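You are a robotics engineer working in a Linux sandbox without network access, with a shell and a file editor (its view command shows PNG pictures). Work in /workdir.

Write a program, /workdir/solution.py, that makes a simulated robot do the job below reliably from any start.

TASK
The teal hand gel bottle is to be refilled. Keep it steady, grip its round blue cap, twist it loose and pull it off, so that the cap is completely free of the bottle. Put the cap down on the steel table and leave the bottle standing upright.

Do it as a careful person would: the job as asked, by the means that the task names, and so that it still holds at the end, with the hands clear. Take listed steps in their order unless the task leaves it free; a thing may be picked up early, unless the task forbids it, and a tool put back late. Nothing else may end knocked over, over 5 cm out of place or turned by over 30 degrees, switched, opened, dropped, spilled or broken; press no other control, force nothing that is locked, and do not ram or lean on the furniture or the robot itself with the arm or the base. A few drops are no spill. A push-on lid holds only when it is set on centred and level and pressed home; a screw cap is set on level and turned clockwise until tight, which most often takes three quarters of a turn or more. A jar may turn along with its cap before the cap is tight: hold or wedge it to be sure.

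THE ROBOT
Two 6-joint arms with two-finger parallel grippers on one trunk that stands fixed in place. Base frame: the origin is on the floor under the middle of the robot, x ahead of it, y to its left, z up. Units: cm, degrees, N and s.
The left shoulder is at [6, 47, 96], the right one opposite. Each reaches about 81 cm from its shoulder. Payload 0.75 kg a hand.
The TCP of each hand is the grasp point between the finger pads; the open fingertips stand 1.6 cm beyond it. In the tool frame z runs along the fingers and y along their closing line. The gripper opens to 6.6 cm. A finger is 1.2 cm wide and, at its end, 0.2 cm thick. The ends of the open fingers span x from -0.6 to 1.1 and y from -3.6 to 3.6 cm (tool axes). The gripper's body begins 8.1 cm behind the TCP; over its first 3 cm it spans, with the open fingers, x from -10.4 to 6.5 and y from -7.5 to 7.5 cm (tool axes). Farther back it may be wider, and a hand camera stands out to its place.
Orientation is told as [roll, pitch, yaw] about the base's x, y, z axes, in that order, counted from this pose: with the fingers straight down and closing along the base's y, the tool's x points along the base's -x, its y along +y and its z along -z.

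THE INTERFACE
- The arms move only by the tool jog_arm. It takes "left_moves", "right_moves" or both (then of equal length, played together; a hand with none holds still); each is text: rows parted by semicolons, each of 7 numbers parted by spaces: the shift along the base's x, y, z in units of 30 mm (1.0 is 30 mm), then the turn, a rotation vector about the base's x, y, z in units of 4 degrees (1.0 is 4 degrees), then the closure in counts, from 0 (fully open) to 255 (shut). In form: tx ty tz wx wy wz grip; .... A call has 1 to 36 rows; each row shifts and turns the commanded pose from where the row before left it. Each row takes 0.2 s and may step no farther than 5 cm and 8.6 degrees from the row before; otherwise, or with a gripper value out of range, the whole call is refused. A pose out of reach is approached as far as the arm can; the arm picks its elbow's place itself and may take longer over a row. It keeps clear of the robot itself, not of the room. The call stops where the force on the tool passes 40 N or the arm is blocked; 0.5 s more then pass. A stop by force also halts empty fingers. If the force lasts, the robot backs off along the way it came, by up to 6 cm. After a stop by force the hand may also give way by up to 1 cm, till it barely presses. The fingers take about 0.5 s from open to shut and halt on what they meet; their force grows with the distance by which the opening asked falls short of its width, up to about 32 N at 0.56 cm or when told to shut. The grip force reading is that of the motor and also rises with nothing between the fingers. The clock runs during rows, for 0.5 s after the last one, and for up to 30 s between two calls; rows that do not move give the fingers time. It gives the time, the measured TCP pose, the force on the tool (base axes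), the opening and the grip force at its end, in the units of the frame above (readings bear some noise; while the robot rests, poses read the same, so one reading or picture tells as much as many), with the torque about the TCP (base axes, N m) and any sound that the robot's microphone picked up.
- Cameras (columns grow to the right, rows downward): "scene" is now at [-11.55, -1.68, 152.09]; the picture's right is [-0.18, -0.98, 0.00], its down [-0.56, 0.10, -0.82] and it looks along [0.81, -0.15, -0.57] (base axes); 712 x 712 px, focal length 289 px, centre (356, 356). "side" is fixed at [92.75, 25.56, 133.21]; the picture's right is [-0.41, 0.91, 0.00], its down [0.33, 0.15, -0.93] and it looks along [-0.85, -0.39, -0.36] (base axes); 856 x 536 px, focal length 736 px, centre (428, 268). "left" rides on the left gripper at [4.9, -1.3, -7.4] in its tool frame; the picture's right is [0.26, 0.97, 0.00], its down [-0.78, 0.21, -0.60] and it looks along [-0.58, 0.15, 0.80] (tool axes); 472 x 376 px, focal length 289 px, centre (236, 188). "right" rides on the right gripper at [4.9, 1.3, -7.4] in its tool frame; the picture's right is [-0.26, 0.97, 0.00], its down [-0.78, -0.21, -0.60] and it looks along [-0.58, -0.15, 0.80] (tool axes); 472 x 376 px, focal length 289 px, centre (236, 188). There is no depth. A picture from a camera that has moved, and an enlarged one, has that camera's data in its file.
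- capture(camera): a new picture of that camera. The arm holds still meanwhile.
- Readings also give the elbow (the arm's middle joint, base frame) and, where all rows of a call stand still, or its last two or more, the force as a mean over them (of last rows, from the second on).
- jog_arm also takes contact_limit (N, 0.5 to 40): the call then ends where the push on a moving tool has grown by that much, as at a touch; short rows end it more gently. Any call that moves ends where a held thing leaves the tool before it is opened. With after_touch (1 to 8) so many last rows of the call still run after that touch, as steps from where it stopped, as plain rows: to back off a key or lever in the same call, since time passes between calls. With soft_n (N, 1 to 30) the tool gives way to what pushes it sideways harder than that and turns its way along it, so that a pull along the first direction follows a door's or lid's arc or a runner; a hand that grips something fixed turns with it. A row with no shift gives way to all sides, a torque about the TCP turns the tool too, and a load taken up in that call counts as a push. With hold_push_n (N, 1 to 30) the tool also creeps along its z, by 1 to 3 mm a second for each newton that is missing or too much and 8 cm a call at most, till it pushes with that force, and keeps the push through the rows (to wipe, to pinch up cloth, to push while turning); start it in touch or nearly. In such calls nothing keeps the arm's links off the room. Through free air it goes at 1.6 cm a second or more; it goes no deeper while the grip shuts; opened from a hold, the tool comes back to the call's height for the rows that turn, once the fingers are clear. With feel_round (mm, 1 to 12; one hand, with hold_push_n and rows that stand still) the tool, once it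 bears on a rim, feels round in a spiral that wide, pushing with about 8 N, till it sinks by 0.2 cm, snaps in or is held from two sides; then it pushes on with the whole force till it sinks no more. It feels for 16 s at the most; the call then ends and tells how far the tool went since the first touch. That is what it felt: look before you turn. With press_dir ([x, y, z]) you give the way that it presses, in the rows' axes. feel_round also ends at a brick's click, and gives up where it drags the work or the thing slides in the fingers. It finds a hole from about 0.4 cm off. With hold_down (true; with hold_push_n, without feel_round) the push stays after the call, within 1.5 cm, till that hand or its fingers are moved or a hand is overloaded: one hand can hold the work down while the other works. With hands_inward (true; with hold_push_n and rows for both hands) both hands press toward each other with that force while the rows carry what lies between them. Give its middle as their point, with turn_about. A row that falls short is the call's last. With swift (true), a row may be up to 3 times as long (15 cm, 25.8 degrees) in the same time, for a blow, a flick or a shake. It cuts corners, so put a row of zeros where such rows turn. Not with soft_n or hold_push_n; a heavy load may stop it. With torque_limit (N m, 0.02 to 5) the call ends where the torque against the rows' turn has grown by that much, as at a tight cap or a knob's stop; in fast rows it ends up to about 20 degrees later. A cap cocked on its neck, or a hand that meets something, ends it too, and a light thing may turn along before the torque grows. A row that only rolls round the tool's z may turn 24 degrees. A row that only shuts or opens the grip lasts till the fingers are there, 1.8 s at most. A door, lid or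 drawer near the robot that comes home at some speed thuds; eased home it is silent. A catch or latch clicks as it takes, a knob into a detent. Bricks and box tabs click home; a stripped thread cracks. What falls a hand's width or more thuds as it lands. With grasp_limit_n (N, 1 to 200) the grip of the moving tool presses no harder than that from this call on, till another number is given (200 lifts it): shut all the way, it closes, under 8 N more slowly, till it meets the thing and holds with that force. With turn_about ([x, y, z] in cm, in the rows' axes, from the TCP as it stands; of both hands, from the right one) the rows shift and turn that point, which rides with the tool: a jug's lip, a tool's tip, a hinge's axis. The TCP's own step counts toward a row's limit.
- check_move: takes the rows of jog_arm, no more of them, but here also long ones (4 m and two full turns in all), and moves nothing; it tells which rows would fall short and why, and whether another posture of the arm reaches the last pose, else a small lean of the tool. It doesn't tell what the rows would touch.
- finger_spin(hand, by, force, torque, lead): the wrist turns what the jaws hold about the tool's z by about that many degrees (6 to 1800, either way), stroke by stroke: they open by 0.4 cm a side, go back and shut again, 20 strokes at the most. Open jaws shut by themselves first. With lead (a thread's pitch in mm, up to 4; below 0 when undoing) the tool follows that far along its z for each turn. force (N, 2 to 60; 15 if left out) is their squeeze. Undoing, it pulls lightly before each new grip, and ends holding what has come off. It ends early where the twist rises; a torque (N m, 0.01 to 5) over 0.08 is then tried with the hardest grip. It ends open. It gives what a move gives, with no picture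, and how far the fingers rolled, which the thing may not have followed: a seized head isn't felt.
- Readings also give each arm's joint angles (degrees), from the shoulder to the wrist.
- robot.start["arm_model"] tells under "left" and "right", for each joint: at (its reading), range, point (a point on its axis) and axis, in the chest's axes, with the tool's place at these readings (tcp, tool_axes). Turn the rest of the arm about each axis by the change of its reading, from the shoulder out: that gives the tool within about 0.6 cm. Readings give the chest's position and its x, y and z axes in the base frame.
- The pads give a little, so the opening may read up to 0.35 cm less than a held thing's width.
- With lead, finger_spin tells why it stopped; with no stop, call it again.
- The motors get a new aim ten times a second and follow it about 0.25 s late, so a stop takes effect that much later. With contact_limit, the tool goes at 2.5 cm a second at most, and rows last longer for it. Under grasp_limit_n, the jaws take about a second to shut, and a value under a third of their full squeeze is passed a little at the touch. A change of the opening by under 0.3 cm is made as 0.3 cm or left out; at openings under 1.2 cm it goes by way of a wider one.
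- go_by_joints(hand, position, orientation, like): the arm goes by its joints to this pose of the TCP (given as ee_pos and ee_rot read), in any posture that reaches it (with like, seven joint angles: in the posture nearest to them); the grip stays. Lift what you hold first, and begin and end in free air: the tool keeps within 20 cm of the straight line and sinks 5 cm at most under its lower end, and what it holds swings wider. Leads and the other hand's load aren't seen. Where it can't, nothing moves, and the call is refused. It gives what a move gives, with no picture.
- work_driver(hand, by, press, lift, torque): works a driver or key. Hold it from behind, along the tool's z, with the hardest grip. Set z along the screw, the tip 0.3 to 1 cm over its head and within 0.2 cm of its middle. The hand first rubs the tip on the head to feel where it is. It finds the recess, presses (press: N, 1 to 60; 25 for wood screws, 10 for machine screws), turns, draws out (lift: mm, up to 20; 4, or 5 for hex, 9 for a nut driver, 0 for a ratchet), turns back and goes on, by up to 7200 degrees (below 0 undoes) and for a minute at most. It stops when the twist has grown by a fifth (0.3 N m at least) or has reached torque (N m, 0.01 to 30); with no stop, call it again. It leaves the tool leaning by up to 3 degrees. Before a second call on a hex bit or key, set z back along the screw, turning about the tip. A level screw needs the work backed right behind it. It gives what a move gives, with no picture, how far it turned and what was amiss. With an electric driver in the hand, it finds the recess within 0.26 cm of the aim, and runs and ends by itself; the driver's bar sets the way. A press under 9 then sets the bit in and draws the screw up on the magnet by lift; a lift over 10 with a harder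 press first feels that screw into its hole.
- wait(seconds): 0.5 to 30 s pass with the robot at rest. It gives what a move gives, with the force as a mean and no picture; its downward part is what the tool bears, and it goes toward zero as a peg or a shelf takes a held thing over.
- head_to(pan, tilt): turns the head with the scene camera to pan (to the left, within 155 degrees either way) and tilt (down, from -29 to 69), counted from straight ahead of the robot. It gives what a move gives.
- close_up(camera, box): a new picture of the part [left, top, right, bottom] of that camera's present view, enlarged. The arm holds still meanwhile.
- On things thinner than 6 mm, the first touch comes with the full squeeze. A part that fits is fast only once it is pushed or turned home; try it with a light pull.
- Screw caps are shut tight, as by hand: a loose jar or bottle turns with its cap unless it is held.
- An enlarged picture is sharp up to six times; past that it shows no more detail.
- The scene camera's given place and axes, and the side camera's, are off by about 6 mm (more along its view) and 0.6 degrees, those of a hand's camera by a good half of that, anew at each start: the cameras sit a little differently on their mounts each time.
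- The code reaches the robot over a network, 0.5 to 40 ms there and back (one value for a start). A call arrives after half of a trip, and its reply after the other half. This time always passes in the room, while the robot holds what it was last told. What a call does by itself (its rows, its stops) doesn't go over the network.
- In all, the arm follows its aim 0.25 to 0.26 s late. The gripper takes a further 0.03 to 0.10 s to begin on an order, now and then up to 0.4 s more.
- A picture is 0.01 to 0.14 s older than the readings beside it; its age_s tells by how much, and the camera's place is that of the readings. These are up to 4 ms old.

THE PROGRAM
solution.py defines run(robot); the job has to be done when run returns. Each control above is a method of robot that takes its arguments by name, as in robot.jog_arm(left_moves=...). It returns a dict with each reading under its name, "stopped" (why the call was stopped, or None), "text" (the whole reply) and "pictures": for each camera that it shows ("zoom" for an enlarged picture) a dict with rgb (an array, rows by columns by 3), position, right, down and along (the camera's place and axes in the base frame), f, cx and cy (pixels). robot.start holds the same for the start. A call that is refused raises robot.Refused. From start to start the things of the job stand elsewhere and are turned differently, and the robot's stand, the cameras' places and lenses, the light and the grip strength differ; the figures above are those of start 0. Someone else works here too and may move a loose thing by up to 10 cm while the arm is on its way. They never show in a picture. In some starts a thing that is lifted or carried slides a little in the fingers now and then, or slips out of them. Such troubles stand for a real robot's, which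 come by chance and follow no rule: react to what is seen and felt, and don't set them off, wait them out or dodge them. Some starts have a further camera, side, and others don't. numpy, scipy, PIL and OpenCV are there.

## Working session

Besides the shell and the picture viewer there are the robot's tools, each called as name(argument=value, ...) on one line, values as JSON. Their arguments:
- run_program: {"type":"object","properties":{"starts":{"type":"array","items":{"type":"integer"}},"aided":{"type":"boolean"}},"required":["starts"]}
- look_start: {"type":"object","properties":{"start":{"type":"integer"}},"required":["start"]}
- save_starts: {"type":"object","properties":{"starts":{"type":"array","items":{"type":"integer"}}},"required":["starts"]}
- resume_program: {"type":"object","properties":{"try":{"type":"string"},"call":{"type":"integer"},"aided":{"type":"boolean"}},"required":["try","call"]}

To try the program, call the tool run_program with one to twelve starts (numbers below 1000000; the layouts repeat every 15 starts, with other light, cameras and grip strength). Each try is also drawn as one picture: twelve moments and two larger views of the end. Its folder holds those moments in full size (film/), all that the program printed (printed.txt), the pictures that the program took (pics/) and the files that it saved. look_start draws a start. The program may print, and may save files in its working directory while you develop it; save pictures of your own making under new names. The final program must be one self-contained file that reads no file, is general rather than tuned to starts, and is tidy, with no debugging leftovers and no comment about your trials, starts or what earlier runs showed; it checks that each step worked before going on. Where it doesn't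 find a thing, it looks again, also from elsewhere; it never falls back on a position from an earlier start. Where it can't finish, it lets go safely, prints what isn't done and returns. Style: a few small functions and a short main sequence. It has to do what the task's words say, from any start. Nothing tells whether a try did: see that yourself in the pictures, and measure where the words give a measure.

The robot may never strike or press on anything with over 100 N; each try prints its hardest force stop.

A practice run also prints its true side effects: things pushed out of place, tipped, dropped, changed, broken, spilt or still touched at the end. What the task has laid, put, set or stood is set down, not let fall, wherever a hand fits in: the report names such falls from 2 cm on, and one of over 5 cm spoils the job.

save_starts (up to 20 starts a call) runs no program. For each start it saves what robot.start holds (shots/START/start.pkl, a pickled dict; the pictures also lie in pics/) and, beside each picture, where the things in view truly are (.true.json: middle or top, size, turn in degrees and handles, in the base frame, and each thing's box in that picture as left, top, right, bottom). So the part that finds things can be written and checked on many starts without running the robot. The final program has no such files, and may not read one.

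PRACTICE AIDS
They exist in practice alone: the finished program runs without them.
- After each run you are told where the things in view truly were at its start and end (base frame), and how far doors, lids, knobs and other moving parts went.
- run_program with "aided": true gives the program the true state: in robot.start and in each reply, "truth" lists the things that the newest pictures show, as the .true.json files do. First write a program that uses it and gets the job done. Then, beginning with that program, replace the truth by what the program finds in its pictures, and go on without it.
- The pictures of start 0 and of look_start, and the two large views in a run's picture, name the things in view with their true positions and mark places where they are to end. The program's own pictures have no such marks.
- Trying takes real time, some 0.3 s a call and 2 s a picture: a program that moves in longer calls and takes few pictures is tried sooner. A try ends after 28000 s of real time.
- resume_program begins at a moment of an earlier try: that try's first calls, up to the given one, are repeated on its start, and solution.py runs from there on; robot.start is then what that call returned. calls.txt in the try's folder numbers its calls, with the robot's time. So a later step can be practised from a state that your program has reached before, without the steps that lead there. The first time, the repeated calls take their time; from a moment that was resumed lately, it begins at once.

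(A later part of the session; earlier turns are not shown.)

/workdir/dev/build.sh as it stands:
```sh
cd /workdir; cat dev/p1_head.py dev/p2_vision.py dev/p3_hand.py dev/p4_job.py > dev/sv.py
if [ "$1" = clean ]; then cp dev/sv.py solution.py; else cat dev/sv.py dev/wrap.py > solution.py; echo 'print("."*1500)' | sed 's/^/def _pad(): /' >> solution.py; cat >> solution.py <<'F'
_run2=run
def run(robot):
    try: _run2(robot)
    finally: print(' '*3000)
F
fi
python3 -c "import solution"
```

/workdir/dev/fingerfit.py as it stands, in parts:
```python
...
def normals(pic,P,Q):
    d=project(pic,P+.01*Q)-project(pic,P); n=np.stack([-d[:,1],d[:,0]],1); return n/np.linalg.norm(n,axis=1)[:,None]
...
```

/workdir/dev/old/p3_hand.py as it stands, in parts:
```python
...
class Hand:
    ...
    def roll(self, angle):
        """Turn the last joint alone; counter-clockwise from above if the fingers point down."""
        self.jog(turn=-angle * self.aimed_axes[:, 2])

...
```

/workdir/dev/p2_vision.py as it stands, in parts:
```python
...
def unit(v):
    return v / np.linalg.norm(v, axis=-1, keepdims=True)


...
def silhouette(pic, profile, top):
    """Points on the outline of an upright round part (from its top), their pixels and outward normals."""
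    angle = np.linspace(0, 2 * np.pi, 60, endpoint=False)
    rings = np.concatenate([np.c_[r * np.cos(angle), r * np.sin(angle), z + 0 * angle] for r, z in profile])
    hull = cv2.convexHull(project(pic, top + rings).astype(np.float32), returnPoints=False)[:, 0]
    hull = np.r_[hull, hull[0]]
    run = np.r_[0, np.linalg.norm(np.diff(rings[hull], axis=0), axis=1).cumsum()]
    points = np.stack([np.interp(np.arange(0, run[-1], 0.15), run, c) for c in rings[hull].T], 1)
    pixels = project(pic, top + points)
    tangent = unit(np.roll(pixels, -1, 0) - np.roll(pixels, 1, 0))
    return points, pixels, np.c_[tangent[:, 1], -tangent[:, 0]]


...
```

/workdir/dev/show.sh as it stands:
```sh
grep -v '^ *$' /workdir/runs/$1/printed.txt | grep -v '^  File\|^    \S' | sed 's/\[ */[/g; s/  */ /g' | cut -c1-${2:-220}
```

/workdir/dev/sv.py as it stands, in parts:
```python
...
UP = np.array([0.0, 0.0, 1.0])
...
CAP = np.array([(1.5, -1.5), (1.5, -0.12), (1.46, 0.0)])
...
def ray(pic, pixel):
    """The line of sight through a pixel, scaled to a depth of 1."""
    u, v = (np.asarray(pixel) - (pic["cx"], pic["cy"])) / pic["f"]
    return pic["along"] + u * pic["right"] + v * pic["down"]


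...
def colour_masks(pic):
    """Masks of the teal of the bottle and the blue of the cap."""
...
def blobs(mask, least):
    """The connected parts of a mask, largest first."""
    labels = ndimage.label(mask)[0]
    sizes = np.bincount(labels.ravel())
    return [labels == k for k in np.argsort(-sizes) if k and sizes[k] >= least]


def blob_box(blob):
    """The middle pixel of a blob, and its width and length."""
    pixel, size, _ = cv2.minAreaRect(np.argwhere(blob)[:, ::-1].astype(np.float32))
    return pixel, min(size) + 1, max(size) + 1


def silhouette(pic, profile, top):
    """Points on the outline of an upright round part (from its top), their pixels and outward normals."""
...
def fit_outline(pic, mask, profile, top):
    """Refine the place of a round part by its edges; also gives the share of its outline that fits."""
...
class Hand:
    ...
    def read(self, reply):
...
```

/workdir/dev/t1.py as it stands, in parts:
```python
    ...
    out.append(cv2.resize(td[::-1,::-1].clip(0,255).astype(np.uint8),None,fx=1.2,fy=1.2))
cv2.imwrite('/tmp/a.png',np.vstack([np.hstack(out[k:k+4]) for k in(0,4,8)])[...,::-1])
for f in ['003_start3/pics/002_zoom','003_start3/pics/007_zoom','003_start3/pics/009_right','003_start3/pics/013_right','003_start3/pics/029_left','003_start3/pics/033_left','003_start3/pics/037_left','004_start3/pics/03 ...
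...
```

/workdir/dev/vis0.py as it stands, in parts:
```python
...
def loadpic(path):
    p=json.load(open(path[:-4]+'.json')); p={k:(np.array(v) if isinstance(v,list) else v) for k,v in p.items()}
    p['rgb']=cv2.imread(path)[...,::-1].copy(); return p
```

```bash
cd /workdir && bash dev/show.sh 014_start14 260 | head -60; cat dev/x5.py | head -80
```

```text
1 2s swing_to<withdraw<survey L [27.93 46.9 115.75] r[0 1 0] q[94 0 110 0] F[12 -1 10] w6.60 o112.18 w6.60 F2 [52.4, 1.2, 95.8] 160 0 | 101.1 160
2 4s swing_to<withdraw<survey R [27.87 -46.92 115.71] r[0 1 0] q[94 0 110 0] F[10 1 9] w6.60 o115.71 w6.60 F8 [52.4, 1.2, 95.8] 160 0
 fit body [53.98 1.79 102.28] 0.87
 fit body [52.32 1.67 103.31] 0.68
6 9s swing_to<hold_bottle R [46.69 -15.53 110.27] r[71 81 0] q[108 -82 -50 67] F[-4 -2 2] w6.60 o115.65 w6.60 F4 [52.4, 1.2, 95.8] 160 0 | 101.1 160
7 10s move_to<hold_bottle R [47.24 -13.55 102.81] r[71 81 0] q[111 -70 -51 50] F[2 2 5] w6.60 o115.64 w6.60 F4 [52.4, 1.2, 95.8] 160 0 | 101.1 160
 fit cap [48.6 3.19 100.41] 0.72
9 12s move_to<hold_bottle R [46.31 -2.78 99.07] r[71 81 0] q[101 -57 -42 44] F[-12 -11 3] w6.60 o115.64 w6.60 F4 [52.4, 1.2, 95.8] 160 0 | 101.1 160
10 13s move_to<hold_bottle R [46.66 -2.44 99.62] r[71 81 0] q[99 -58 -41 45] F[-11 -9 1] w6.60 o115.64 w6.60 F3 [52.4, 1.2, 95.8] 160 0 | 101.1 160
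 fit cap [49.2 2.9 101.38] 0.58
12 14s move_to<hold_bottle R [49.19 2.72 100.51] r[71 81 0] q[84 -64 -35 54] F[-13 -12 1] w6.60 o115.65 w6.60 F4 [52.4, 1.2, 95.8] 160 0 | 101.1 160
 fit cap [49.84 3.18 101.39] 0.63
14 15s move_to<hold_bottle R [49.82 3.28 99.37] r[71 81 0] q[82 -64 -35 54] F[-12 -12 2] w6.60 o115.65 w6.60 F2 [52.4, 1.2, 95.8] 160 0 | 101.1 160
15 20s press<hold_bottle R [49.84 3.23 96.93] r[71 83 0] q[83 -56 -38 44] F[0 2 11] w6.60 o115.65 w6.60 F2 [52.4, 1.2, 95.8] 160 0 | 101.1 160
16 25s press<hold_bottle R [49.75 3.26 97.03] r[71 85 0] q[84 -52 -41 41] F[1 0 22] w6.34 o115.68 w6.60 F1 [52.4, 1.2, 95.8] 159 0 | 101.1 159
17 27s swing_to<reach_for<twist_off L [46.45 9.97 111.69] r[-54 55 0] q[88 24 35 -30] F[-12 10 -5] w6.60 o97.03 w6.33 F21 [52.4, 1.2, 95.8] 159 0 | 101.1 159
18 28s move_to<reach_for<twist_off L [48.27 7.33 106.66] r[-54 55 0] q[88 28 28 -34] F[-12 10 -3] w6.60 o97.03 w6.33 F21 [52.4, 1.2, 95.8] 159 0 | 101.1 159
 fit cap [52.33 2.03 102.04] 0.73
 SWEEP left d 65.0 tilt 56 [-32. 32.] holder 71.0
20 30s move_to<grip_cap<twist_off L [52.34 1.73 103.55] r[-76 57 -1] q[62 50 48 -64] F[-20 12 -4] w6.60 o97.03 w6.33 F20 [52.4, 1.2, 95.8] 159 0 | 101.1 159
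 fit cap [52.92 1.63 102.17] 0.89
22 31s move_to<grip_cap<twist_off L [52.77 1.46 102.19] r[-76 57 -1] q[62 51 47 -66] F[-19 13 -1] w6.60 o97.03 w6.33 F19 [52.4, 1.2, 95.8] 159 0 | 101.1 159
23 32s grip<grip_cap<twist_off L [52.95 1.47 102.26] r[-77 57 -1] q[62 51 47 -66] F[-22 15 0] w2.74 o97.03 w6.33 F20 [52.4, 1.2, 95.8] 159 0 | 101.1 159
24 35s twist_off L [53.05 1.66 101.58] r[-12 57 0] q[63 -50 46 66] F[-14 21 0] w2.76 o97.06 w6.32 F21 [52.5, 1.1, 95.8] 159 0 | 101.2 -137
25 38s press<twist_off L [53.13 1.51 101.62] r[-11 54 1] q[58 -46 50 61] F[-8 13 0] w2.76 o97.19 w6.24 F-0 [52.6, 1.0, 95.8] 159 1 | 101.2 -136 STOP stopped in row 10 (left hand): the force on the tool passed its limit at 40 N (the readings are from after the 
26 39s grip<twist_off L [53.08 1.58 101.58] r[-11 54 1] q[58 -46 51 61] F[-10 13 -5] w6.60 o98.05 w5.23 F3 [52.5, 1.0, 95.8] 158 0 | 101.2 -135
27 42s move_to<grip_cap<twist_off L [52.85 1.53 104.42] r[-76 57 -2] q[58 48 50 -61] F[-22 14 -6] w6.60 o98.18 w5.10 F4 [52.5, 1.1, 95.8] 158 0 | 101.2 -135
 fit cap [52.88 1.6 102.4 ] 0.93
29 44s move_to<grip_cap<twist_off L [52.97 1.36 102.99] r[-77 57 -1] q[60 51 48 -65] F[1 -1 5] w6.60 o98.23 w5.02 F4 [52.5, 1.1, 95.8] 158 0 | 101.2 -135
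30 44s move_to<grip_cap<twist_off L [52.95 1.41 102.38] r[-77 57 -1] q[61 51 48 -66] F[6 -4 5] w6.60 o98.24 w5.01 F5 [52.5, 1.1, 95.8] 158 0 | 101.2 -135
31 45s grip<grip_cap<twist_off L [53. 1.45 102.2 ] r[-76 58 -1] q[62 52 48 -66] F[2 -3 4] w2.77 o98.29 w4.95 F3 [52.5, 1.1, 95.8] 158 0 | 101.2 -135
32 48s twist_off L [52.91 1.76 101.55] r[-12 57 -1] q[64 -51 44 68] F[-12 20 0] w2.76 o98.47 w4.78 F6 [52.5, 1.1, 95.8] 158 0 | 101.3 -71
33 51s press<twist_off L [53.03 1.55 101.8 ] r[-12 55 1] q[60 -47 48 62] F[-14 21 -15] w2.76 o98.81 w4.73 F6 [52.6, 1.1, 96.1] 158 2 | 101.6 -70
34 52s grip<twist_off L [53.26 1.36 102.65] r[-12 56 1] q[59 -47 48 62] F[-6 8 -6] w6.57 o98.81 w4.39 F5 [52.6, 1.2, 95.8] 157 0 | 101.3 -71
35 55s move_to<grip_cap<twist_off L [52.71 1.52 105.95] r[-76 58 -2] q[57 49 52 -60] F[-22 14 -6] w6.57 o98.85 w4.36 F6 [52.6, 1.2, 95.8] 157 0 | 101.3 -71
36 56s move_to<grip_cap<twist_off L [52.95 1.41 104.79] r[-77 58 -2] q[58 51 50 -63] F[4 -3 6] w6.57 o98.86 w4.36 F5 [52.6, 1.2, 95.8] 157 0 | 101.3 -71
37 56s move_to<grip_cap<twist_off L [52.97 1.5 103.89] r[-77 58 -2] q[60 52 49 -65] F[6 -3 7] w6.57 o98.87 w4.34 F6 [52.6, 1.2, 95.8] 157 0 | 101.3 -71
 fit cap [52.87 1.9 102.42] 0.79
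39 58s move_to<grip_cap<twist_off L [53.14 1.73 102.88] r[-76 59 -3] q[62 55 48 -67] F[15 -9 11] w6.57 o98.88 w4.33 F4 [52.6, 1.2, 95.8] 157 0 | 101.3 -71
40 58s move_to<grip_cap<twist_off L [53.18 1.84 102.86] r[-75 58 -1] q[62 51 46 -65] F[21 -13 13] w6.53 o98.90 w4.32 F6 [52.6, 1.2, 95.8] 157 0 | 101.3 -71
41 59s move_to<grip_cap<twist_off L [53.11 1.9 102.86] r[-75 58 0] q[63 51 45 -66] F[22 -14 16] w6.51 o98.89 w4.29 F7 [52.5, 1.2, 95.8] 157 0 | 101.3 -71
42 60s move_to<grip_cap<twist_off L [53.07 1.94 102.86] r[-74 58 0] q[64 52 45 -66] F[23 -14 18] w6.50 o98.89 w4.29 F6 [52.5, 1.2, 95.8] 157 0 | 101.3 -71
43 60s move_to<grip_cap<twist_off L [53.05 1.97 102.85] r[-74 58 0] q[65 52 44 -67] F[21 -10 18] w6.47 o98.90 w4.28 F6 [52.5, 1.2, 95.8] 157 0 | 101.3 -71
44 61s move_to<grip_cap<twist_off L [53.03 1.99 102.87] r[-74 59 0] q[66 53 43 -67] F[22 -10 21] w6.47 o98.90 w4.28 F6 [52.5, 1.2, 95.8] 157 0 | 101.3 -71
45 62s move_to<grip_cap<twist_off L [53.04 1.99 102.87] r[-74 59 0] q[66 53 43 -68] F[19 -8 22] w6.47 o98.90 w4.28 F5 [52.5, 1.2, 95.8] 157 0 | 101.3 -71
46 63s move_to<grip_cap<twist_off L [53.05 2. 102.87] r[-74 59 1] q[66 54 42 -68] F[20 -4 25] w6.50 o98.89 w4.26 F5 [52.5, 1.2, 95.8] 157 0 | 101.3 -71
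47 63s move_to<grip_cap<twist_off L [53.07 1.99 102.88] r[-73 60 1] q[67 54 42 -69] F[17 1 27] w6.51 o98.89 w4.26 F5 [52.5, 1.2, 95.8] 157 0 | 101.3 -71
48 64s move_to<grip_cap<twist_off L [52.99 1.86 102.94] r[-75 57 1] q[64 50 45 -66] F[-10 13 16] w6.42 o98.91 w4.26 F5 [52.5, 1.2, 95.8] 157 0 | 101.3 -71
49 66s grip<grip_cap<twist_off L [52.77 1.68 102.03] r[-77 56 2] q[63 50 46 -67] F[-6 10 14] w2.78 o99.08 w4.13 F7 [52.4, 1.2, 95.8] 157 1 | 101.3 -72
50 68s twist_off L [52.58 2.02 101.49] r[-15 55 -1] q[67 -48 42 64] F[-9 33 13] w2.77 o99.20 w4.13 F2 [52.3, 1.2, 95.9] 159 2 | 101.5 -12
51 71s press<twist_off L [52.73 1.79 101.43] r[-13 52 1] q[60 -42 49 58] F[-11 29 -8] w2.79 o99.16 w4.08 F7 [52.4, 1.2, 95.8] 158 1 | 101.4 -11
52 73s grip<twist_off L [53.19 2.32 101.65] r[-12 52 1] q[60 -42 49 58] F[-3 10 -2] w6.58 o99.20 w3.98 F7 [52.5, 1.1, 95.8] 158 0 | 101.4 -11
53 76s move_to<grip_cap<twist_off L [50.95 -0.34 104.64] r[-79 57 -1] q[58 49 50 -62] F[-20 12 -5] w6.59 o99.50 w3.67 F8 [52.0, 1.7, 95.8] 158 0 | 101.4 -10
54 77s move_to<grip_cap<twist_off L [53.02 1.95 103.75] r[-79 57 -1] q[58 50 52 -65] F[-22 13 -5] w6.59 o99.50 w3.65 F7 [52.0, 1.7, 95.8] 158 0 | 101.4 -10
 fit cap [52.45 2.19 102.57] 0.63
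56 78s move_to<grip_cap<twist_off L [53.1 2.06 103.3 ] r[-78 58 -2] q[60 53 50 -67] F[22 -14 11] w6.57 o99.51 w3.67 F7 [52.0, 1.7, 95.8] 158 0 | 101.4 -10
57 79s move_to<grip_cap<twist_off L [52.94 2.26 103.29] r[-77 59 -2] q[63 55 48 -68] F[28 -17 15] w6.50 o99.57 w3.68 F9 [51.9, 1.7, 95.8] 159 0 | 101.4 -10
58 80s move_to<grip_cap<twist_off L [52.82 2.35 103.31] r[-76 60 -2] q[65 56 46 -70] F[30 -17 16] w6.46 o99.60 w3.72 F9 [51.9, 1.7, 95.8] 159 1 | 101.4 -10
59 81s move_to<grip_cap<twist_off L [52.79 2.4 103.32] r[-76 60 -1] q[66 57 46 -71] F[29 -12 19] w6.46 o99.60 w3.72 F10 [51.9, 1.7, 95.8] 159 1 | 101.4 -10
60 82s move_to<grip_cap<twist_off L [52.62 2.37 103.41] r[-76 57 1] q[65 51 46 -66] F[4 3 14] w6.42 o99.62 w3.72 F9 [51.8, 1.8, 95.9] 159 1 | 101.4 -10
SLANT=58.0
def wrist_span(hand, bottle, heading, tilt):
    heading, tilt = np.radians(heading), np.radians(tilt)
    back = np.stack([np.cos(heading), np.sin(heading)], -1) * 20 * np.sin(tilt)
    return np.hypot(hand.distance(bottle.top[:2] - back), bottle.top[2] + 20 * np.cos(tilt) - 97)

def plan(bottle, holder, turner):
    away = holder.heading(bottle.top) + turner.sign * np.arange(0, 31)
    hold_heading = away[max(0, (wrist_span(holder, bottle, away, LEVEL_TILT) < 51).sum() - 1)]
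    sweep = turner.heading(bottle.top) + np.arange(-50, 51)
    ok = (wrist_span(turner, bottle, sweep, SLANT) < 54) & (abs(sweep - hold_heading) > 82)
    return hold_heading, sweep[ok][0], sweep[ok][-1]

def aim(bottle, heading, tilt, height, back=0.0):
    axes = tool_axes(heading, tilt, bottle.axis)
    forward = tool_axes(heading, 90, bottle.axis)[:, 2]
    return bottle.top + height * bottle.axis - back * forward - axes @ (0.35, 0, 0.1), axes

def run(robot):
    t=Hand(robot,'right'); h=Hand(robot,'left'); t.closure=h.closure=SHUT
    still=lambda n:";".join(["0 0 0 0 0 0 255"]*n)
    t.jog()
    for f in (3,6):
        r=robot.jog_arm(right_moves=still(15),hold_push_n=f,press_dir=[0,0,1]); print(r['text'][-300:].split('head pan')[-1])
        t.jog()
    h.jog(4*UP,step=0.5)
    r=robot.jog_arm(left_moves=still(20),hold_push_n=15,press_dir=[0,0,-1],hold_down=True); print(r['text'][-300:].split('head pan')[-1])
    t.jog()
    r=robot.jog_arm(right_moves=still(15),hold_push_n=8,press_dir=[0,0,1])
    t.jog()
    r=robot.jog_arm(right_moves=";".join(["0 0 0 0 0 -1.5 255"]*7),hold_push_n=3,press_dir=[0,0,1])
    r=robot.jog_arm(right_moves=";".join(["0 0 0 0 0 1.5 255"]*7),hold_push_n=3,press_dir=[0,0,1])
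    t.grip(OPEN)
    h.grip(OPEN)
    h.jog()
```

```bash
cd /workdir && ls runs/014_start0/pics runs/014_start0 | head -50; cat dev/vis0.py | head -40; cat dev/t6.py
```

```text
runs/014_start0:
calls.txt
film
film.png
pics
printed.txt
solution.py

runs/014_start0/pics:
000_left.json
000_left.png
000_right.json
000_right.png
000_scene.json
000_scene.png
000_side.json
000_side.png
005_scene.json
005_scene.png
006_zoom.json
006_zoom.png
010_left.json
010_left.png
013_left.json
013_left.png
015_left.json
015_left.png
024_right.json
024_right.png
028_right.json
028_right.png
039_right.json
039_right.png
052_right.json
052_right.png
062_right.json
062_right.png
092_scene.json
092_scene.png
093_zoom.json
093_zoom.png
import numpy as np, cv2, pickle, json
from scipy import ndimage
from scipy.optimize import least_squares
np.set_printoptions(precision=2, suppress=True, linewidth=200)
def project(pic,P):
    d=np.asarray(P,float)-pic['position']
    z=d@pic['along']
    return np.stack([pic['cx']+pic['f']*(d@pic['right'])/z,pic['cy']+pic['f']*(d@pic['down'])/z],-1)
def load(i,c):
    s=pickle.load(open(f'shots/{i}/start.pkl','rb')); t=json.load(open(f'shots/{i}/pics/000_{c}.true.json'))
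    b=[th for th in t['things'] if th['name']=='hand gel bottle']
    return s['pictures'][c], (b[0] if b else None)
def loadpic(path):
    p=json.load(open(path[:-4]+'.json')); p={k:(np.array(v) if isinstance(v,list) else v) for k,v in p.items()}
    p['rgb']=cv2.imread(path)[...,::-1].copy(); return p
import sys,glob,json; sys.path.insert(0,'dev')
import sv; from sv import *; from vis0 import load
np.set_printoptions(precision=1,suppress=True)
fo=sv.fit_outline; log=[]
def f2(*a):
    r=fo(*a); log.append(round(float(r[1]),2)); return r
sv.fit_outline=f2
for k in range(35):
    p,t=load(k,'scene'); log.clear(); b=find_bottle(p)
    print(k,None if b is None or t is None else b-np.r_[t['centre'][:2],101.9],log,end=' ; ')
```

```bash
cd /workdir && cat > dev/t7.py <<'F'
import sys,glob,json; sys.path.insert(0,'dev')
import sv; from sv import *; from vis0 import loadpic
np.set_printoptions(precision=2,suppress=True)
files=[]
for d in sys.argv[1:]:
    files+=[f for f in sorted(glob.glob(f'runs/{d}/pics/*.png')) if ('left' in f or 'right' in f) and '/000_' not in f]
ims=[]
for f in files:
    p=loadpic(f); teal,blue=colour_masks(p)
    bl=blobs(blue,150)
    if not bl: continue
    pixel,_,length=blob_box(bl[0])
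    c=np.array(pixel).astype(int); h=int(max(45,length*0.85))
    im=p['rgb'].copy()
    cs,_=cv2.findContours(blue.astype(np.uint8),cv2.RETR_LIST,cv2.CHAIN_APPROX_NONE)
    im2=cv2.drawContours(im.copy(),cs,-1,(255,255,0),1)
    crop=lambda im:cv2.resize(cv2.getRectSubPix(im,(2*h,2*h),tuple(map(float,c))),(160,160))
    t=crop(im2); cv2.putText(t,f.split('/')[1][9:]+'/'+f.split('/')[-1][:5],(2,12),0,.4,(255,0,0),1)
    ims.append(t)
n=10
ims+=[np.zeros_like(ims[0])]*(-len(ims)%n)
cv2.imwrite('/tmp/a.png',np.vstack([np.hstack(ims[k:k+n]) for k in range(0,len(ims),n)])[...,::-1])
F
python3 dev/t7.py 014_start0 014_start4 014_start12 014_start14
```

```text
(no output)
```

View /tmp/a.png

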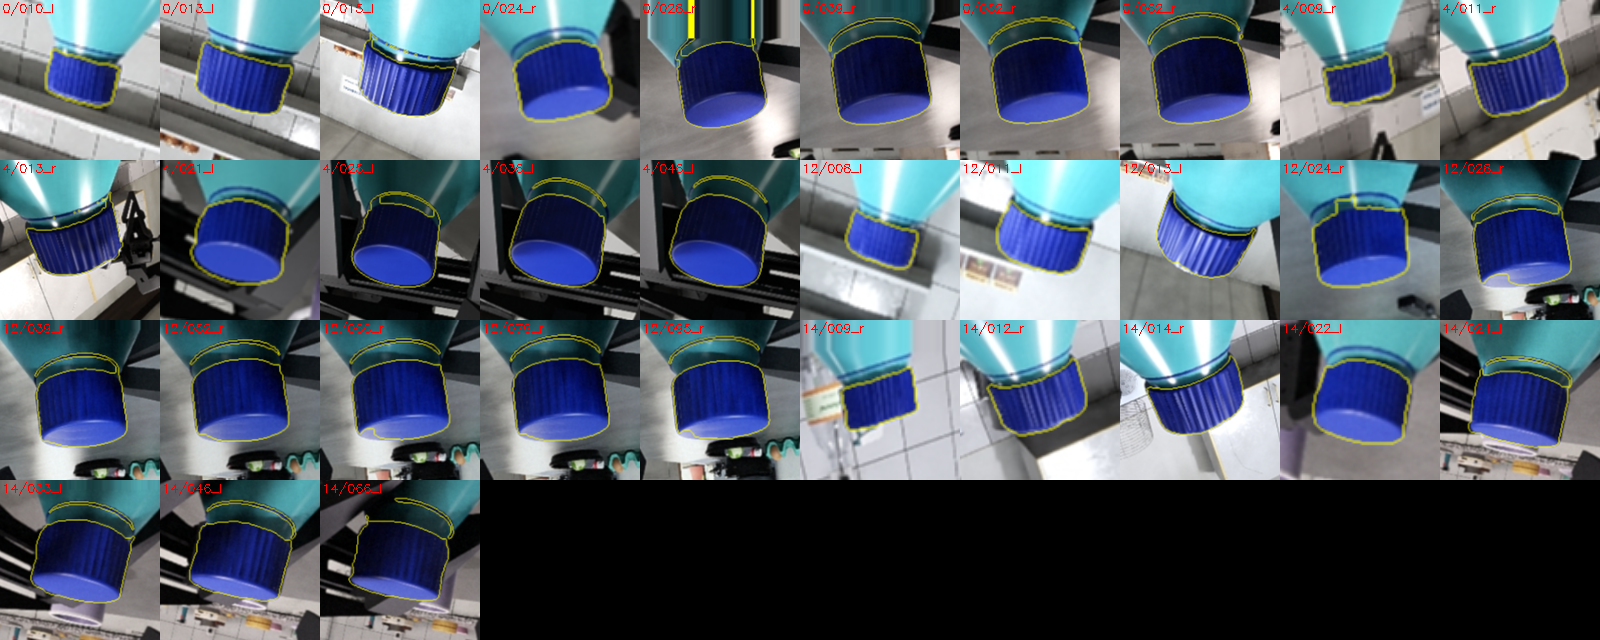

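```bash
cd /workdir && cat > dev/t8.py <<'F'
import sys,glob,json,time; sys.path.insert(0,'dev')
import sv; from sv import *; from vis0 import loadpic
np.set_printoptions(precision=2,suppress=True)
files=[]
for d in sys.argv[1:]:
    files+=[f for f in sorted(glob.glob(f'runs/{d}/pics/*.png')) if ('left' in f or 'right' in f) and '/000_' not in f]
for f in files:
    pic=loadpic(f); teal,blue=colour_masks(pic)
    bl=blobs(blue,150)
    if not bl: continue
    blob=bl[0]
    pixel,_,length=blob_box(blob)
    t0,s0=fit_outline(pic,blue,CAP,pic["position"] + ray(pic, pixel) * 3 * pic["f"] / length+.8*UP)
    t=time.time()
    blob=ndimage.binary_opening(blob,iterations=int(np.sqrt(blob.sum())/12))
    pixel,_,length=blob_box(blob)
    r=[fit_outline(pic,blob,CAP,pic["position"] + ray(pic, pixel) * k*3 * pic["f"] / length+.8*UP) for k in (.92,1,1.1)]
    print(f.split('/')[1][9:],f.split('/')[-1][:5],t0,round(s0,2),'|',*[f"{t-t0} {s:.2f}" for t,s in r],round(time.time()-t,2))
F
python3 dev/t8.py 014_start0 014_start4 014_start12 014_start14
```

```text
0 010_l [ 48.64  -4.77 103.21] 0.87 | [ 0.   -0.01  0.  ] 0.87 [ 0.   -0.01 -0.  ] 0.88 [ 0.   -0.01  0.  ] 0.88 0.04
0 013_l [ 48.88  -4.66 102.74] 0.8 | [-0.  0.  0.] 0.77 [ 0. -0.  0.] 0.81 [-0.01  0.02 -0.01] 0.81 0.05
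0 015_l [ 48.93  -4.39 102.43] 0.63 | [-0.02  0.03 -0.03] 0.54 [-0.02  0.03 -0.03] 0.54 [-0.01  0.02 -0.02] 0.54 0.05
0 024_r [ 50.21  -4.88 102.97] 0.9 | [ 0.01  0.   -0.  ] 0.90 [ 0.02  0.01 -0.  ] 0.89 [ 0.02  0.02 -0.01] 0.89 0.05
0 028_r [ 49.68  -4.44 102.13] 0.96 | [-0. -0.  0.] 1.00 [-0.01 -0.    0.  ] 1.00 [-0.  0.  0.] 0.99 0.04
0 039_r [ 48.22  -4.31 102.52] 0.54 | [ 1.38 -0.19 -0.39] 0.93 [ 1.38 -0.19 -0.39] 0.93 [ 1.38 -0.19 -0.39] 0.93 0.05
0 052_r [ 49.46  -4.53 102.17] 0.93 | [ 0.01 -0.    0.  ] 0.92 [-0. -0.  0.] 0.93 [-0. -0.  0.] 0.93 0.04
0 062_r [ 49.45  -4.59 102.31] 0.92 | [ 0. -0. -0.] 0.92 [ 0.01 -0.   -0.01] 0.92 [ 0. -0. -0.] 0.92 0.04
4 009_r [ 27.35   3.32 101.63] 0.86 | [ 0.01 -0.06 -0.  ] 0.84 [ 0.01 -0.05 -0.  ] 0.84 [ 0.01 -0.06 -0.  ] 0.86 0.05
4 011_r [ 28.23   3.86 101.84] 0.72 | [ 0.   -0.01 -0.  ] 0.72 [0. 0. 0.] 0.72 [ 0. -0. -0.] 0.72 0.05
4 013_r [ 28.7    3.81 101.65] 0.64 | [-0.    0.01  0.01] 0.59 [-0.  0. -0.] 0.57 [-0. -0. -0.] 0.55 0.05
4 021_l [ 31.89   2.88 101.92] 0.8 | [-0.    0.02  0.01] 0.81 [0. 0. 0.] 0.80 [ 0. -0. -0.] 0.78 0.05
4 025_l [ 31.85   3.18 101.7 ] 0.86 | [0. 0. 0.] 0.87 [0.   0.01 0.  ] 0.86 [-0.  0.  0.] 0.87 0.04
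4 036_l [ 31.8    3.21 101.77] 0.84 | [-0. -0. -0.] 0.88 [-0. -0. -0.] 0.86 [-0. -0. -0.] 0.84 0.04
4 046_l [ 31.83   3.25 101.92] 0.86 | [-0.   -0.01 -0.  ] 0.87 [-0. -0. -0.] 0.83 [-0.   -0.01 -0.  ] 0.83 0.04
12 008_l [ 52.98 -12.46 101.96] 0.61 | [-0.03  0.05 -0.01] 0.63 [ 0.03 -0.05  0.01] 0.59 [ 0.    0.01 -0.  ] 0.58 0.05
12 011_l [ 54.71 -14.42 102.54] 0.63 | [-0.01  0.01 -0.  ] 0.64 [ 0.02 -0.02  0.01] 0.64 [ 0.07 -0.07  0.05] 0.63 0.06
12 013_l [ 54.99 -13.92 102.59] 0.6 | [-0.05  0.03 -0.06] 0.53 [-0.05  0.03 -0.06] 0.52 [-0.05  0.03 -0.06] 0.52 0.04
12 024_r [ 55.33 -12.87 101.61] 0.89 | [-0.02 -0.01  0.  ] 0.93 [-0.01 -0.    0.  ] 0.92 [ 0.  0. -0.] 0.90 0.04
12 028_r [ 55.49 -13.23 101.51] 0.68 | [-0. -0.  0.] 0.71 [-0.   -0.    0.01] 0.68 [ 0. -0.  0.] 0.68 0.04
12 039_r [ 55.48 -13.23 101.47] 0.88 | [ 0.03  0.01 -0.01] 0.93 [ 0.02  0.01 -0.01] 0.90 [ 0.01  0.01 -0.  ] 0.89 0.05
12 052_r [ 55.48 -13.21 101.54] 0.88 | [ 0.  0. -0.] 0.92 [ 0.01  0.   -0.01] 0.89 [ 0.  0. -0.] 0.87 0.04
12 066_r [ 55.45 -13.24 101.59] 0.88 | [0. 0. 0.] 0.88 [0. 0. 0.] 0.88 [-0. -0.  0.] 0.82 0.05
12 079_r [ 55.36 -13.27 101.64] 0.88 | [-0.  0. -0.] 0.88 [ 0.  0. -0.] 0.87 [-0.  0. -0.] 0.87 0.04
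12 095_r [ 55.36 -13.32 101.75] 0.82 | [-0.01 -0.01  0.  ] 0.83 [-0.01 -0.    0.  ] 0.83 [ 0.01 -0.   -0.  ] 0.82 0.04
14 009_r [ 48.5    3.22 100.29] 0.72 | [-0.   -0.01 -0.  ] 0.72 [0. 0. 0.] 0.72 [-0.   -0.02 -0.  ] 0.73 0.04
14 012_r [ 49.11   2.93 101.26] 0.58 | [-0.03 -0.06 -0.02] 0.55 [-0.01  0.   -0.01] 0.55 [0.3  0.86 0.37] 0.64 0.06
14 014_r [ 49.74   3.22 101.27] 0.63 | [-0.01 -0.01 -0.01] 0.59 [2.04 2.56 1.84] 0.49 [2.06 2.6  1.87] 0.49 0.06
14 022_l [ 52.26   2.12 101.98] 0.73 | [-0.02  0.01  0.01] 0.73 [-0.02  0.01  0.01] 0.72 [ 0.01 -0.01 -0.  ] 0.72 0.05
14 024_l [ 52.89   1.74 102.11] 0.89 | [ 0.01 -0.01 -0.  ] 0.94 [ 0.01 -0.01 -0.  ] 0.93 [ 0.01 -0.01 -0.  ] 0.90 0.05
14 033_l [ 52.86   1.72 102.33] 0.93 | [-0.    0.01 -0.  ] 0.95 [-0. -0. -0.] 0.94 [-0. -0. -0.] 0.94 0.05
14 046_l [ 52.84   2.01 102.35] 0.79 | [-0.01  0.01  0.  ] 0.80 [ 0.   -0.01 -0.  ] 0.83 [ 0.   -0.01 -0.  ] 0.78 0.05
14 066_l [ 52.43   2.3  102.51] 0.63 | [-0.   -0.   -0.01] 0.63 [-0.  0. -0.] 0.63 [-0.  0. -0.] 0.62 0.05
```

```bash
cd /workdir && cat > dev/t9.py <<'F'
import sys,glob,json,time; sys.path.insert(0,'dev')
import sv; from sv import *; from vis0 import loadpic
ims=[]
for f in sys.argv[1:]:
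    pic=loadpic(f); teal,blue=colour_masks(pic)
    blob=blobs(blue,150)[0]
    blob=ndimage.binary_opening(blob,iterations=int(np.sqrt(blob.sum())/12))
    pixel,_,length=blob_box(blob)
    r=[fit_outline(pic,blob,CAP,pic["position"] + ray(pic, pixel) * k*3 * pic["f"] / length+.8*UP) for k in (.92,1,1.1)]
    im=cv2.resize(pic['rgb'],None,fx=3,fy=3,interpolation=cv2.INTER_CUBIC)
    cs,_=cv2.findContours(cv2.resize(blob.astype(np.uint8),None,fx=3,fy=3,interpolation=0),cv2.RETR_LIST,cv2.CHAIN_APPROX_NONE)
    cv2.drawContours(im,cs,-1,(255,255,0),1)
    for (t,s),c in zip(r,[(255,0,0),(0,255,0),(255,0,255)]):
        cv2.polylines(im,[(silhouette(pic,CAP,t)[1]*3+1).astype(np.int32)],True,c,1)
    h=int(length*2.6)
    ims.append(cv2.resize(cv2.getRectSubPix(im,(2*h,2*h),(3*pixel[0],3*pixel[1])),(500,500)))
cv2.imwrite('/tmp/a.png',np.hstack(ims)[...,::-1])
F
python3 dev/t9.py runs/014_start14/pics/012_right.png runs/014_start14/pics/014_right.png runs/014_start12/pics/013_left.png
```

```text
(no output)
```

View /tmp/a.png

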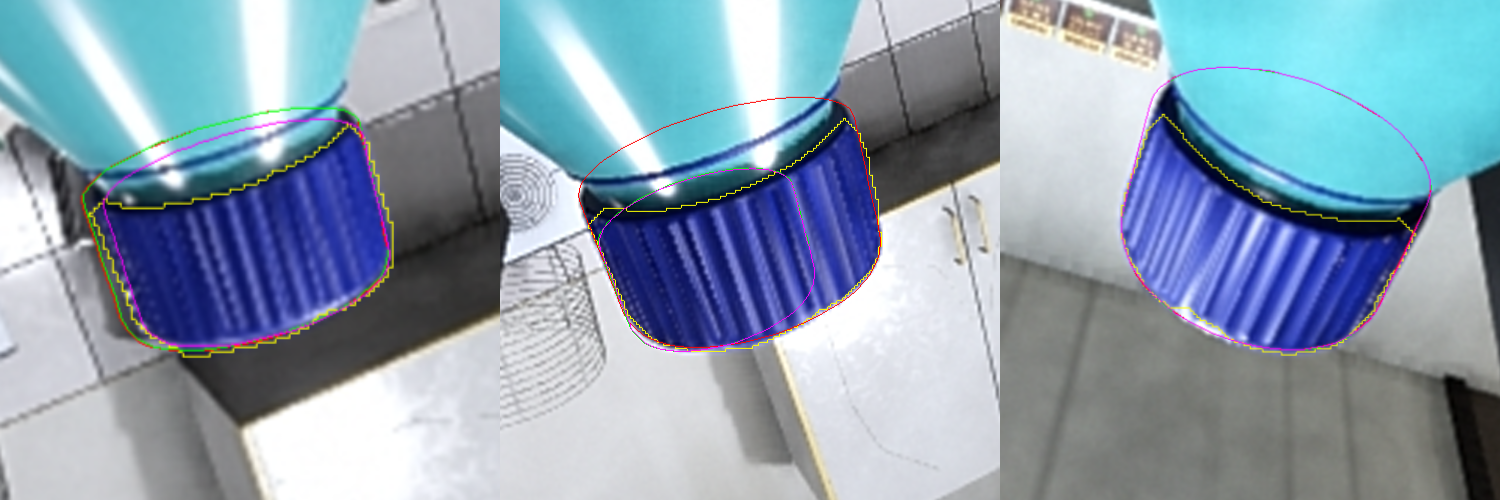

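```bash
cd /workdir && python3 - <<'F'
s=open('dev/p2_vision.py').read()
s=s.replace('''    tangent = unit(np.roll(pixels, -1, 0) - np.roll(pixels, 1, 0))
    return points, pixels, np.c_[tangent[:, 1], -tangent[:, 0]]
''','''    normals = unit(np.roll(pixels, -1, 0) - np.roll(pixels, 1, 0))[:, ::-1] * (1, -1)
    far_foot = (points[:, 2] < profile[0, 1] + 0.01) & (points[:, :2] @ (top - pic["position"])[:2] > 0)
    return points[~far_foot], pixels[~far_foot], normals[~far_foot]
''')
s=s.replace('''"""Points on the outline of an upright round part (from its top), their pixels and outward normals."""''','''"""Points on the visible outline of an upright round part (from its top), their pixels and normals."""''')
open('dev/p2_vision.py','w').write(s)
F
bash dev/build.sh; python3 dev/t8.py 014_start0 014_start4 014_start12 014_start14
```

```text
0 010_l [ 48.6   -4.65 103.17] 0.92 | [ 0.02 -0.05  0.01] 0.92 [ 0.   -0.02  0.  ] 0.92 [ 0.02 -0.05  0.01] 0.92 0.04
0 013_l [ 48.81  -4.55 102.68] 0.96 | [-0.01  0.03 -0.01] 0.92 [-0.03  0.05 -0.02] 0.90 [-0.03  0.06 -0.02] 0.92 0.04
0 015_l [ 48.92  -4.37 102.41] 0.92 | [-0.02  0.02 -0.02] 0.88 [-0.01  0.02 -0.02] 0.88 [-0.01  0.01 -0.01] 0.88 0.04
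0 024_r [ 50.21  -4.88 102.97] 0.9 | [ 0.01  0.   -0.  ] 0.90 [ 0.02  0.01 -0.  ] 0.89 [ 0.02  0.02 -0.01] 0.89 0.05
0 028_r [ 49.68  -4.44 102.13] 0.96 | [-0. -0.  0.] 1.00 [-0.01 -0.    0.  ] 1.00 [-0.  0.  0.] 0.99 0.04
0 039_r [ 48.22  -4.31 102.52] 0.54 | [ 1.38 -0.19 -0.39] 0.93 [ 1.38 -0.19 -0.39] 0.93 [ 1.38 -0.19 -0.39] 0.93 0.04
0 052_r [ 49.46  -4.53 102.17] 0.93 | [ 0.01 -0.    0.  ] 0.92 [-0. -0.  0.] 0.93 [-0. -0.  0.] 0.93 0.04
0 062_r [ 49.45  -4.59 102.31] 0.92 | [ 0. -0. -0.] 0.92 [ 0.01 -0.   -0.01] 0.92 [ 0. -0. -0.] 0.92 0.04
4 009_r [ 27.31   3.59 101.7 ] 0.76 | [-0.    0.03 -0.  ] 0.75 [ 0.   -0.06 -0.02] 0.75 [-0.    0.    0.01] 0.76 0.05
4 011_r [ 28.23   3.85 101.83] 0.92 | [-0.   -0.03 -0.01] 0.92 [ 0.   -0.01 -0.  ] 0.92 [-0.   -0.01 -0.  ] 0.92 0.04
4 013_r [ 28.7    3.82 101.66] 0.92 | [-0.   -0.01 -0.  ] 0.94 [-0.   -0.01 -0.01] 0.94 [-0.   -0.01 -0.01] 0.90 0.04
4 021_l [ 31.89   2.88 101.92] 0.8 | [-0.    0.02  0.01] 0.81 [0. 0. 0.] 0.80 [ 0. -0. -0.] 0.78 0.04
4 025_l [ 31.85   3.18 101.7 ] 0.86 | [0. 0. 0.] 0.87 [0.   0.01 0.  ] 0.86 [-0.  0.  0.] 0.87 0.04
4 036_l [ 31.8    3.21 101.77] 0.84 | [-0. -0. -0.] 0.88 [-0. -0. -0.] 0.86 [-0. -0. -0.] 0.84 0.04
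4 046_l [ 31.83   3.25 101.92] 0.86 | [-0.   -0.01 -0.  ] 0.87 [-0. -0. -0.] 0.83 [-0.   -0.01 -0.  ] 0.83 0.04
12 008_l [ 54.55 -14.73 102.63] 0.71 | [-0.34  0.51 -0.15] 0.62 [-0.01  0.02 -0.01] 0.71 [ 0.02 -0.03  0.01] 0.71 0.04
12 011_l [ 54.6  -14.29 102.45] 0.9 | [-0. -0. -0.] 0.88 [-0.01  0.01 -0.01] 0.84 [-0.07  0.07 -0.05] 0.88 0.04
12 013_l [ 54.95 -13.9  102.54] 0.92 | [-0. -0.  0.] 0.88 [-0.01 -0.   -0.  ] 0.88 [-0. -0.  0.] 0.88 0.04
12 024_r [ 55.33 -12.87 101.61] 0.89 | [-0.02 -0.01  0.  ] 0.93 [-0.01 -0.    0.  ] 0.92 [ 0.  0. -0.] 0.90 0.04
12 028_r [ 55.49 -13.23 101.51] 0.68 | [-0. -0.  0.] 0.71 [-0.   -0.    0.01] 0.68 [ 0. -0.  0.] 0.68 0.04
12 039_r [ 55.48 -13.23 101.47] 0.88 | [ 0.03  0.01 -0.01] 0.93 [ 0.02  0.01 -0.01] 0.90 [ 0.01  0.01 -0.  ] 0.89 0.04
12 052_r [ 55.48 -13.21 101.54] 0.88 | [ 0.  0. -0.] 0.92 [ 0.01  0.   -0.01] 0.89 [ 0.  0. -0.] 0.87 0.04
12 066_r [ 55.45 -13.24 101.59] 0.88 | [0. 0. 0.] 0.88 [0. 0. 0.] 0.88 [-0. -0.  0.] 0.82 0.04
12 079_r [ 55.36 -13.27 101.64] 0.88 | [-0.  0. -0.] 0.88 [ 0.  0. -0.] 0.87 [-0.  0. -0.] 0.87 0.04
12 095_r [ 55.36 -13.32 101.75] 0.82 | [-0.01 -0.01  0.  ] 0.83 [-0.01 -0.    0.  ] 0.83 [ 0.01 -0.   -0.  ] 0.82 0.04
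14 009_r [ 48.5    3.22 100.29] 0.72 | [-0.   -0.01 -0.  ] 0.72 [0. 0. 0.] 0.72 [-0.   -0.02 -0.  ] 0.73 0.04
14 012_r [ 48.85   2.29 100.97] 0.83 | [-0.01 -0.02 -0.  ] 0.79 [0.01 0.02 0.01] 0.83 [0.01 0.02 0.01] 0.83 0.04
14 014_r [ 49.74   3.21 101.26] 0.96 | [0.   0.01 0.01] 0.96 [0.   0.01 0.01] 0.96 [0.   0.01 0.01] 0.96 0.04
14 022_l [ 52.26   2.12 101.98] 0.73 | [-0.02  0.01  0.01] 0.73 [-0.02  0.01  0.01] 0.72 [ 0.01 -0.01 -0.  ] 0.72 0.05
14 024_l [ 52.89   1.74 102.11] 0.89 | [ 0.01 -0.01 -0.  ] 0.94 [ 0.01 -0.01 -0.  ] 0.93 [ 0.01 -0.01 -0.  ] 0.90 0.05
14 033_l [ 52.86   1.72 102.33] 0.93 | [-0.    0.01 -0.  ] 0.95 [-0. -0. -0.] 0.94 [-0. -0. -0.] 0.94 0.04
14 046_l [ 52.84   2.01 102.35] 0.79 | [-0.01  0.01  0.  ] 0.80 [ 0.   -0.01 -0.  ] 0.83 [ 0.   -0.01 -0.  ] 0.78 0.05
14 066_l [ 52.43   2.3  102.51] 0.63 | [-0.   -0.   -0.01] 0.63 [-0.  0. -0.] 0.63 [-0.  0. -0.] 0.62 0.04
```

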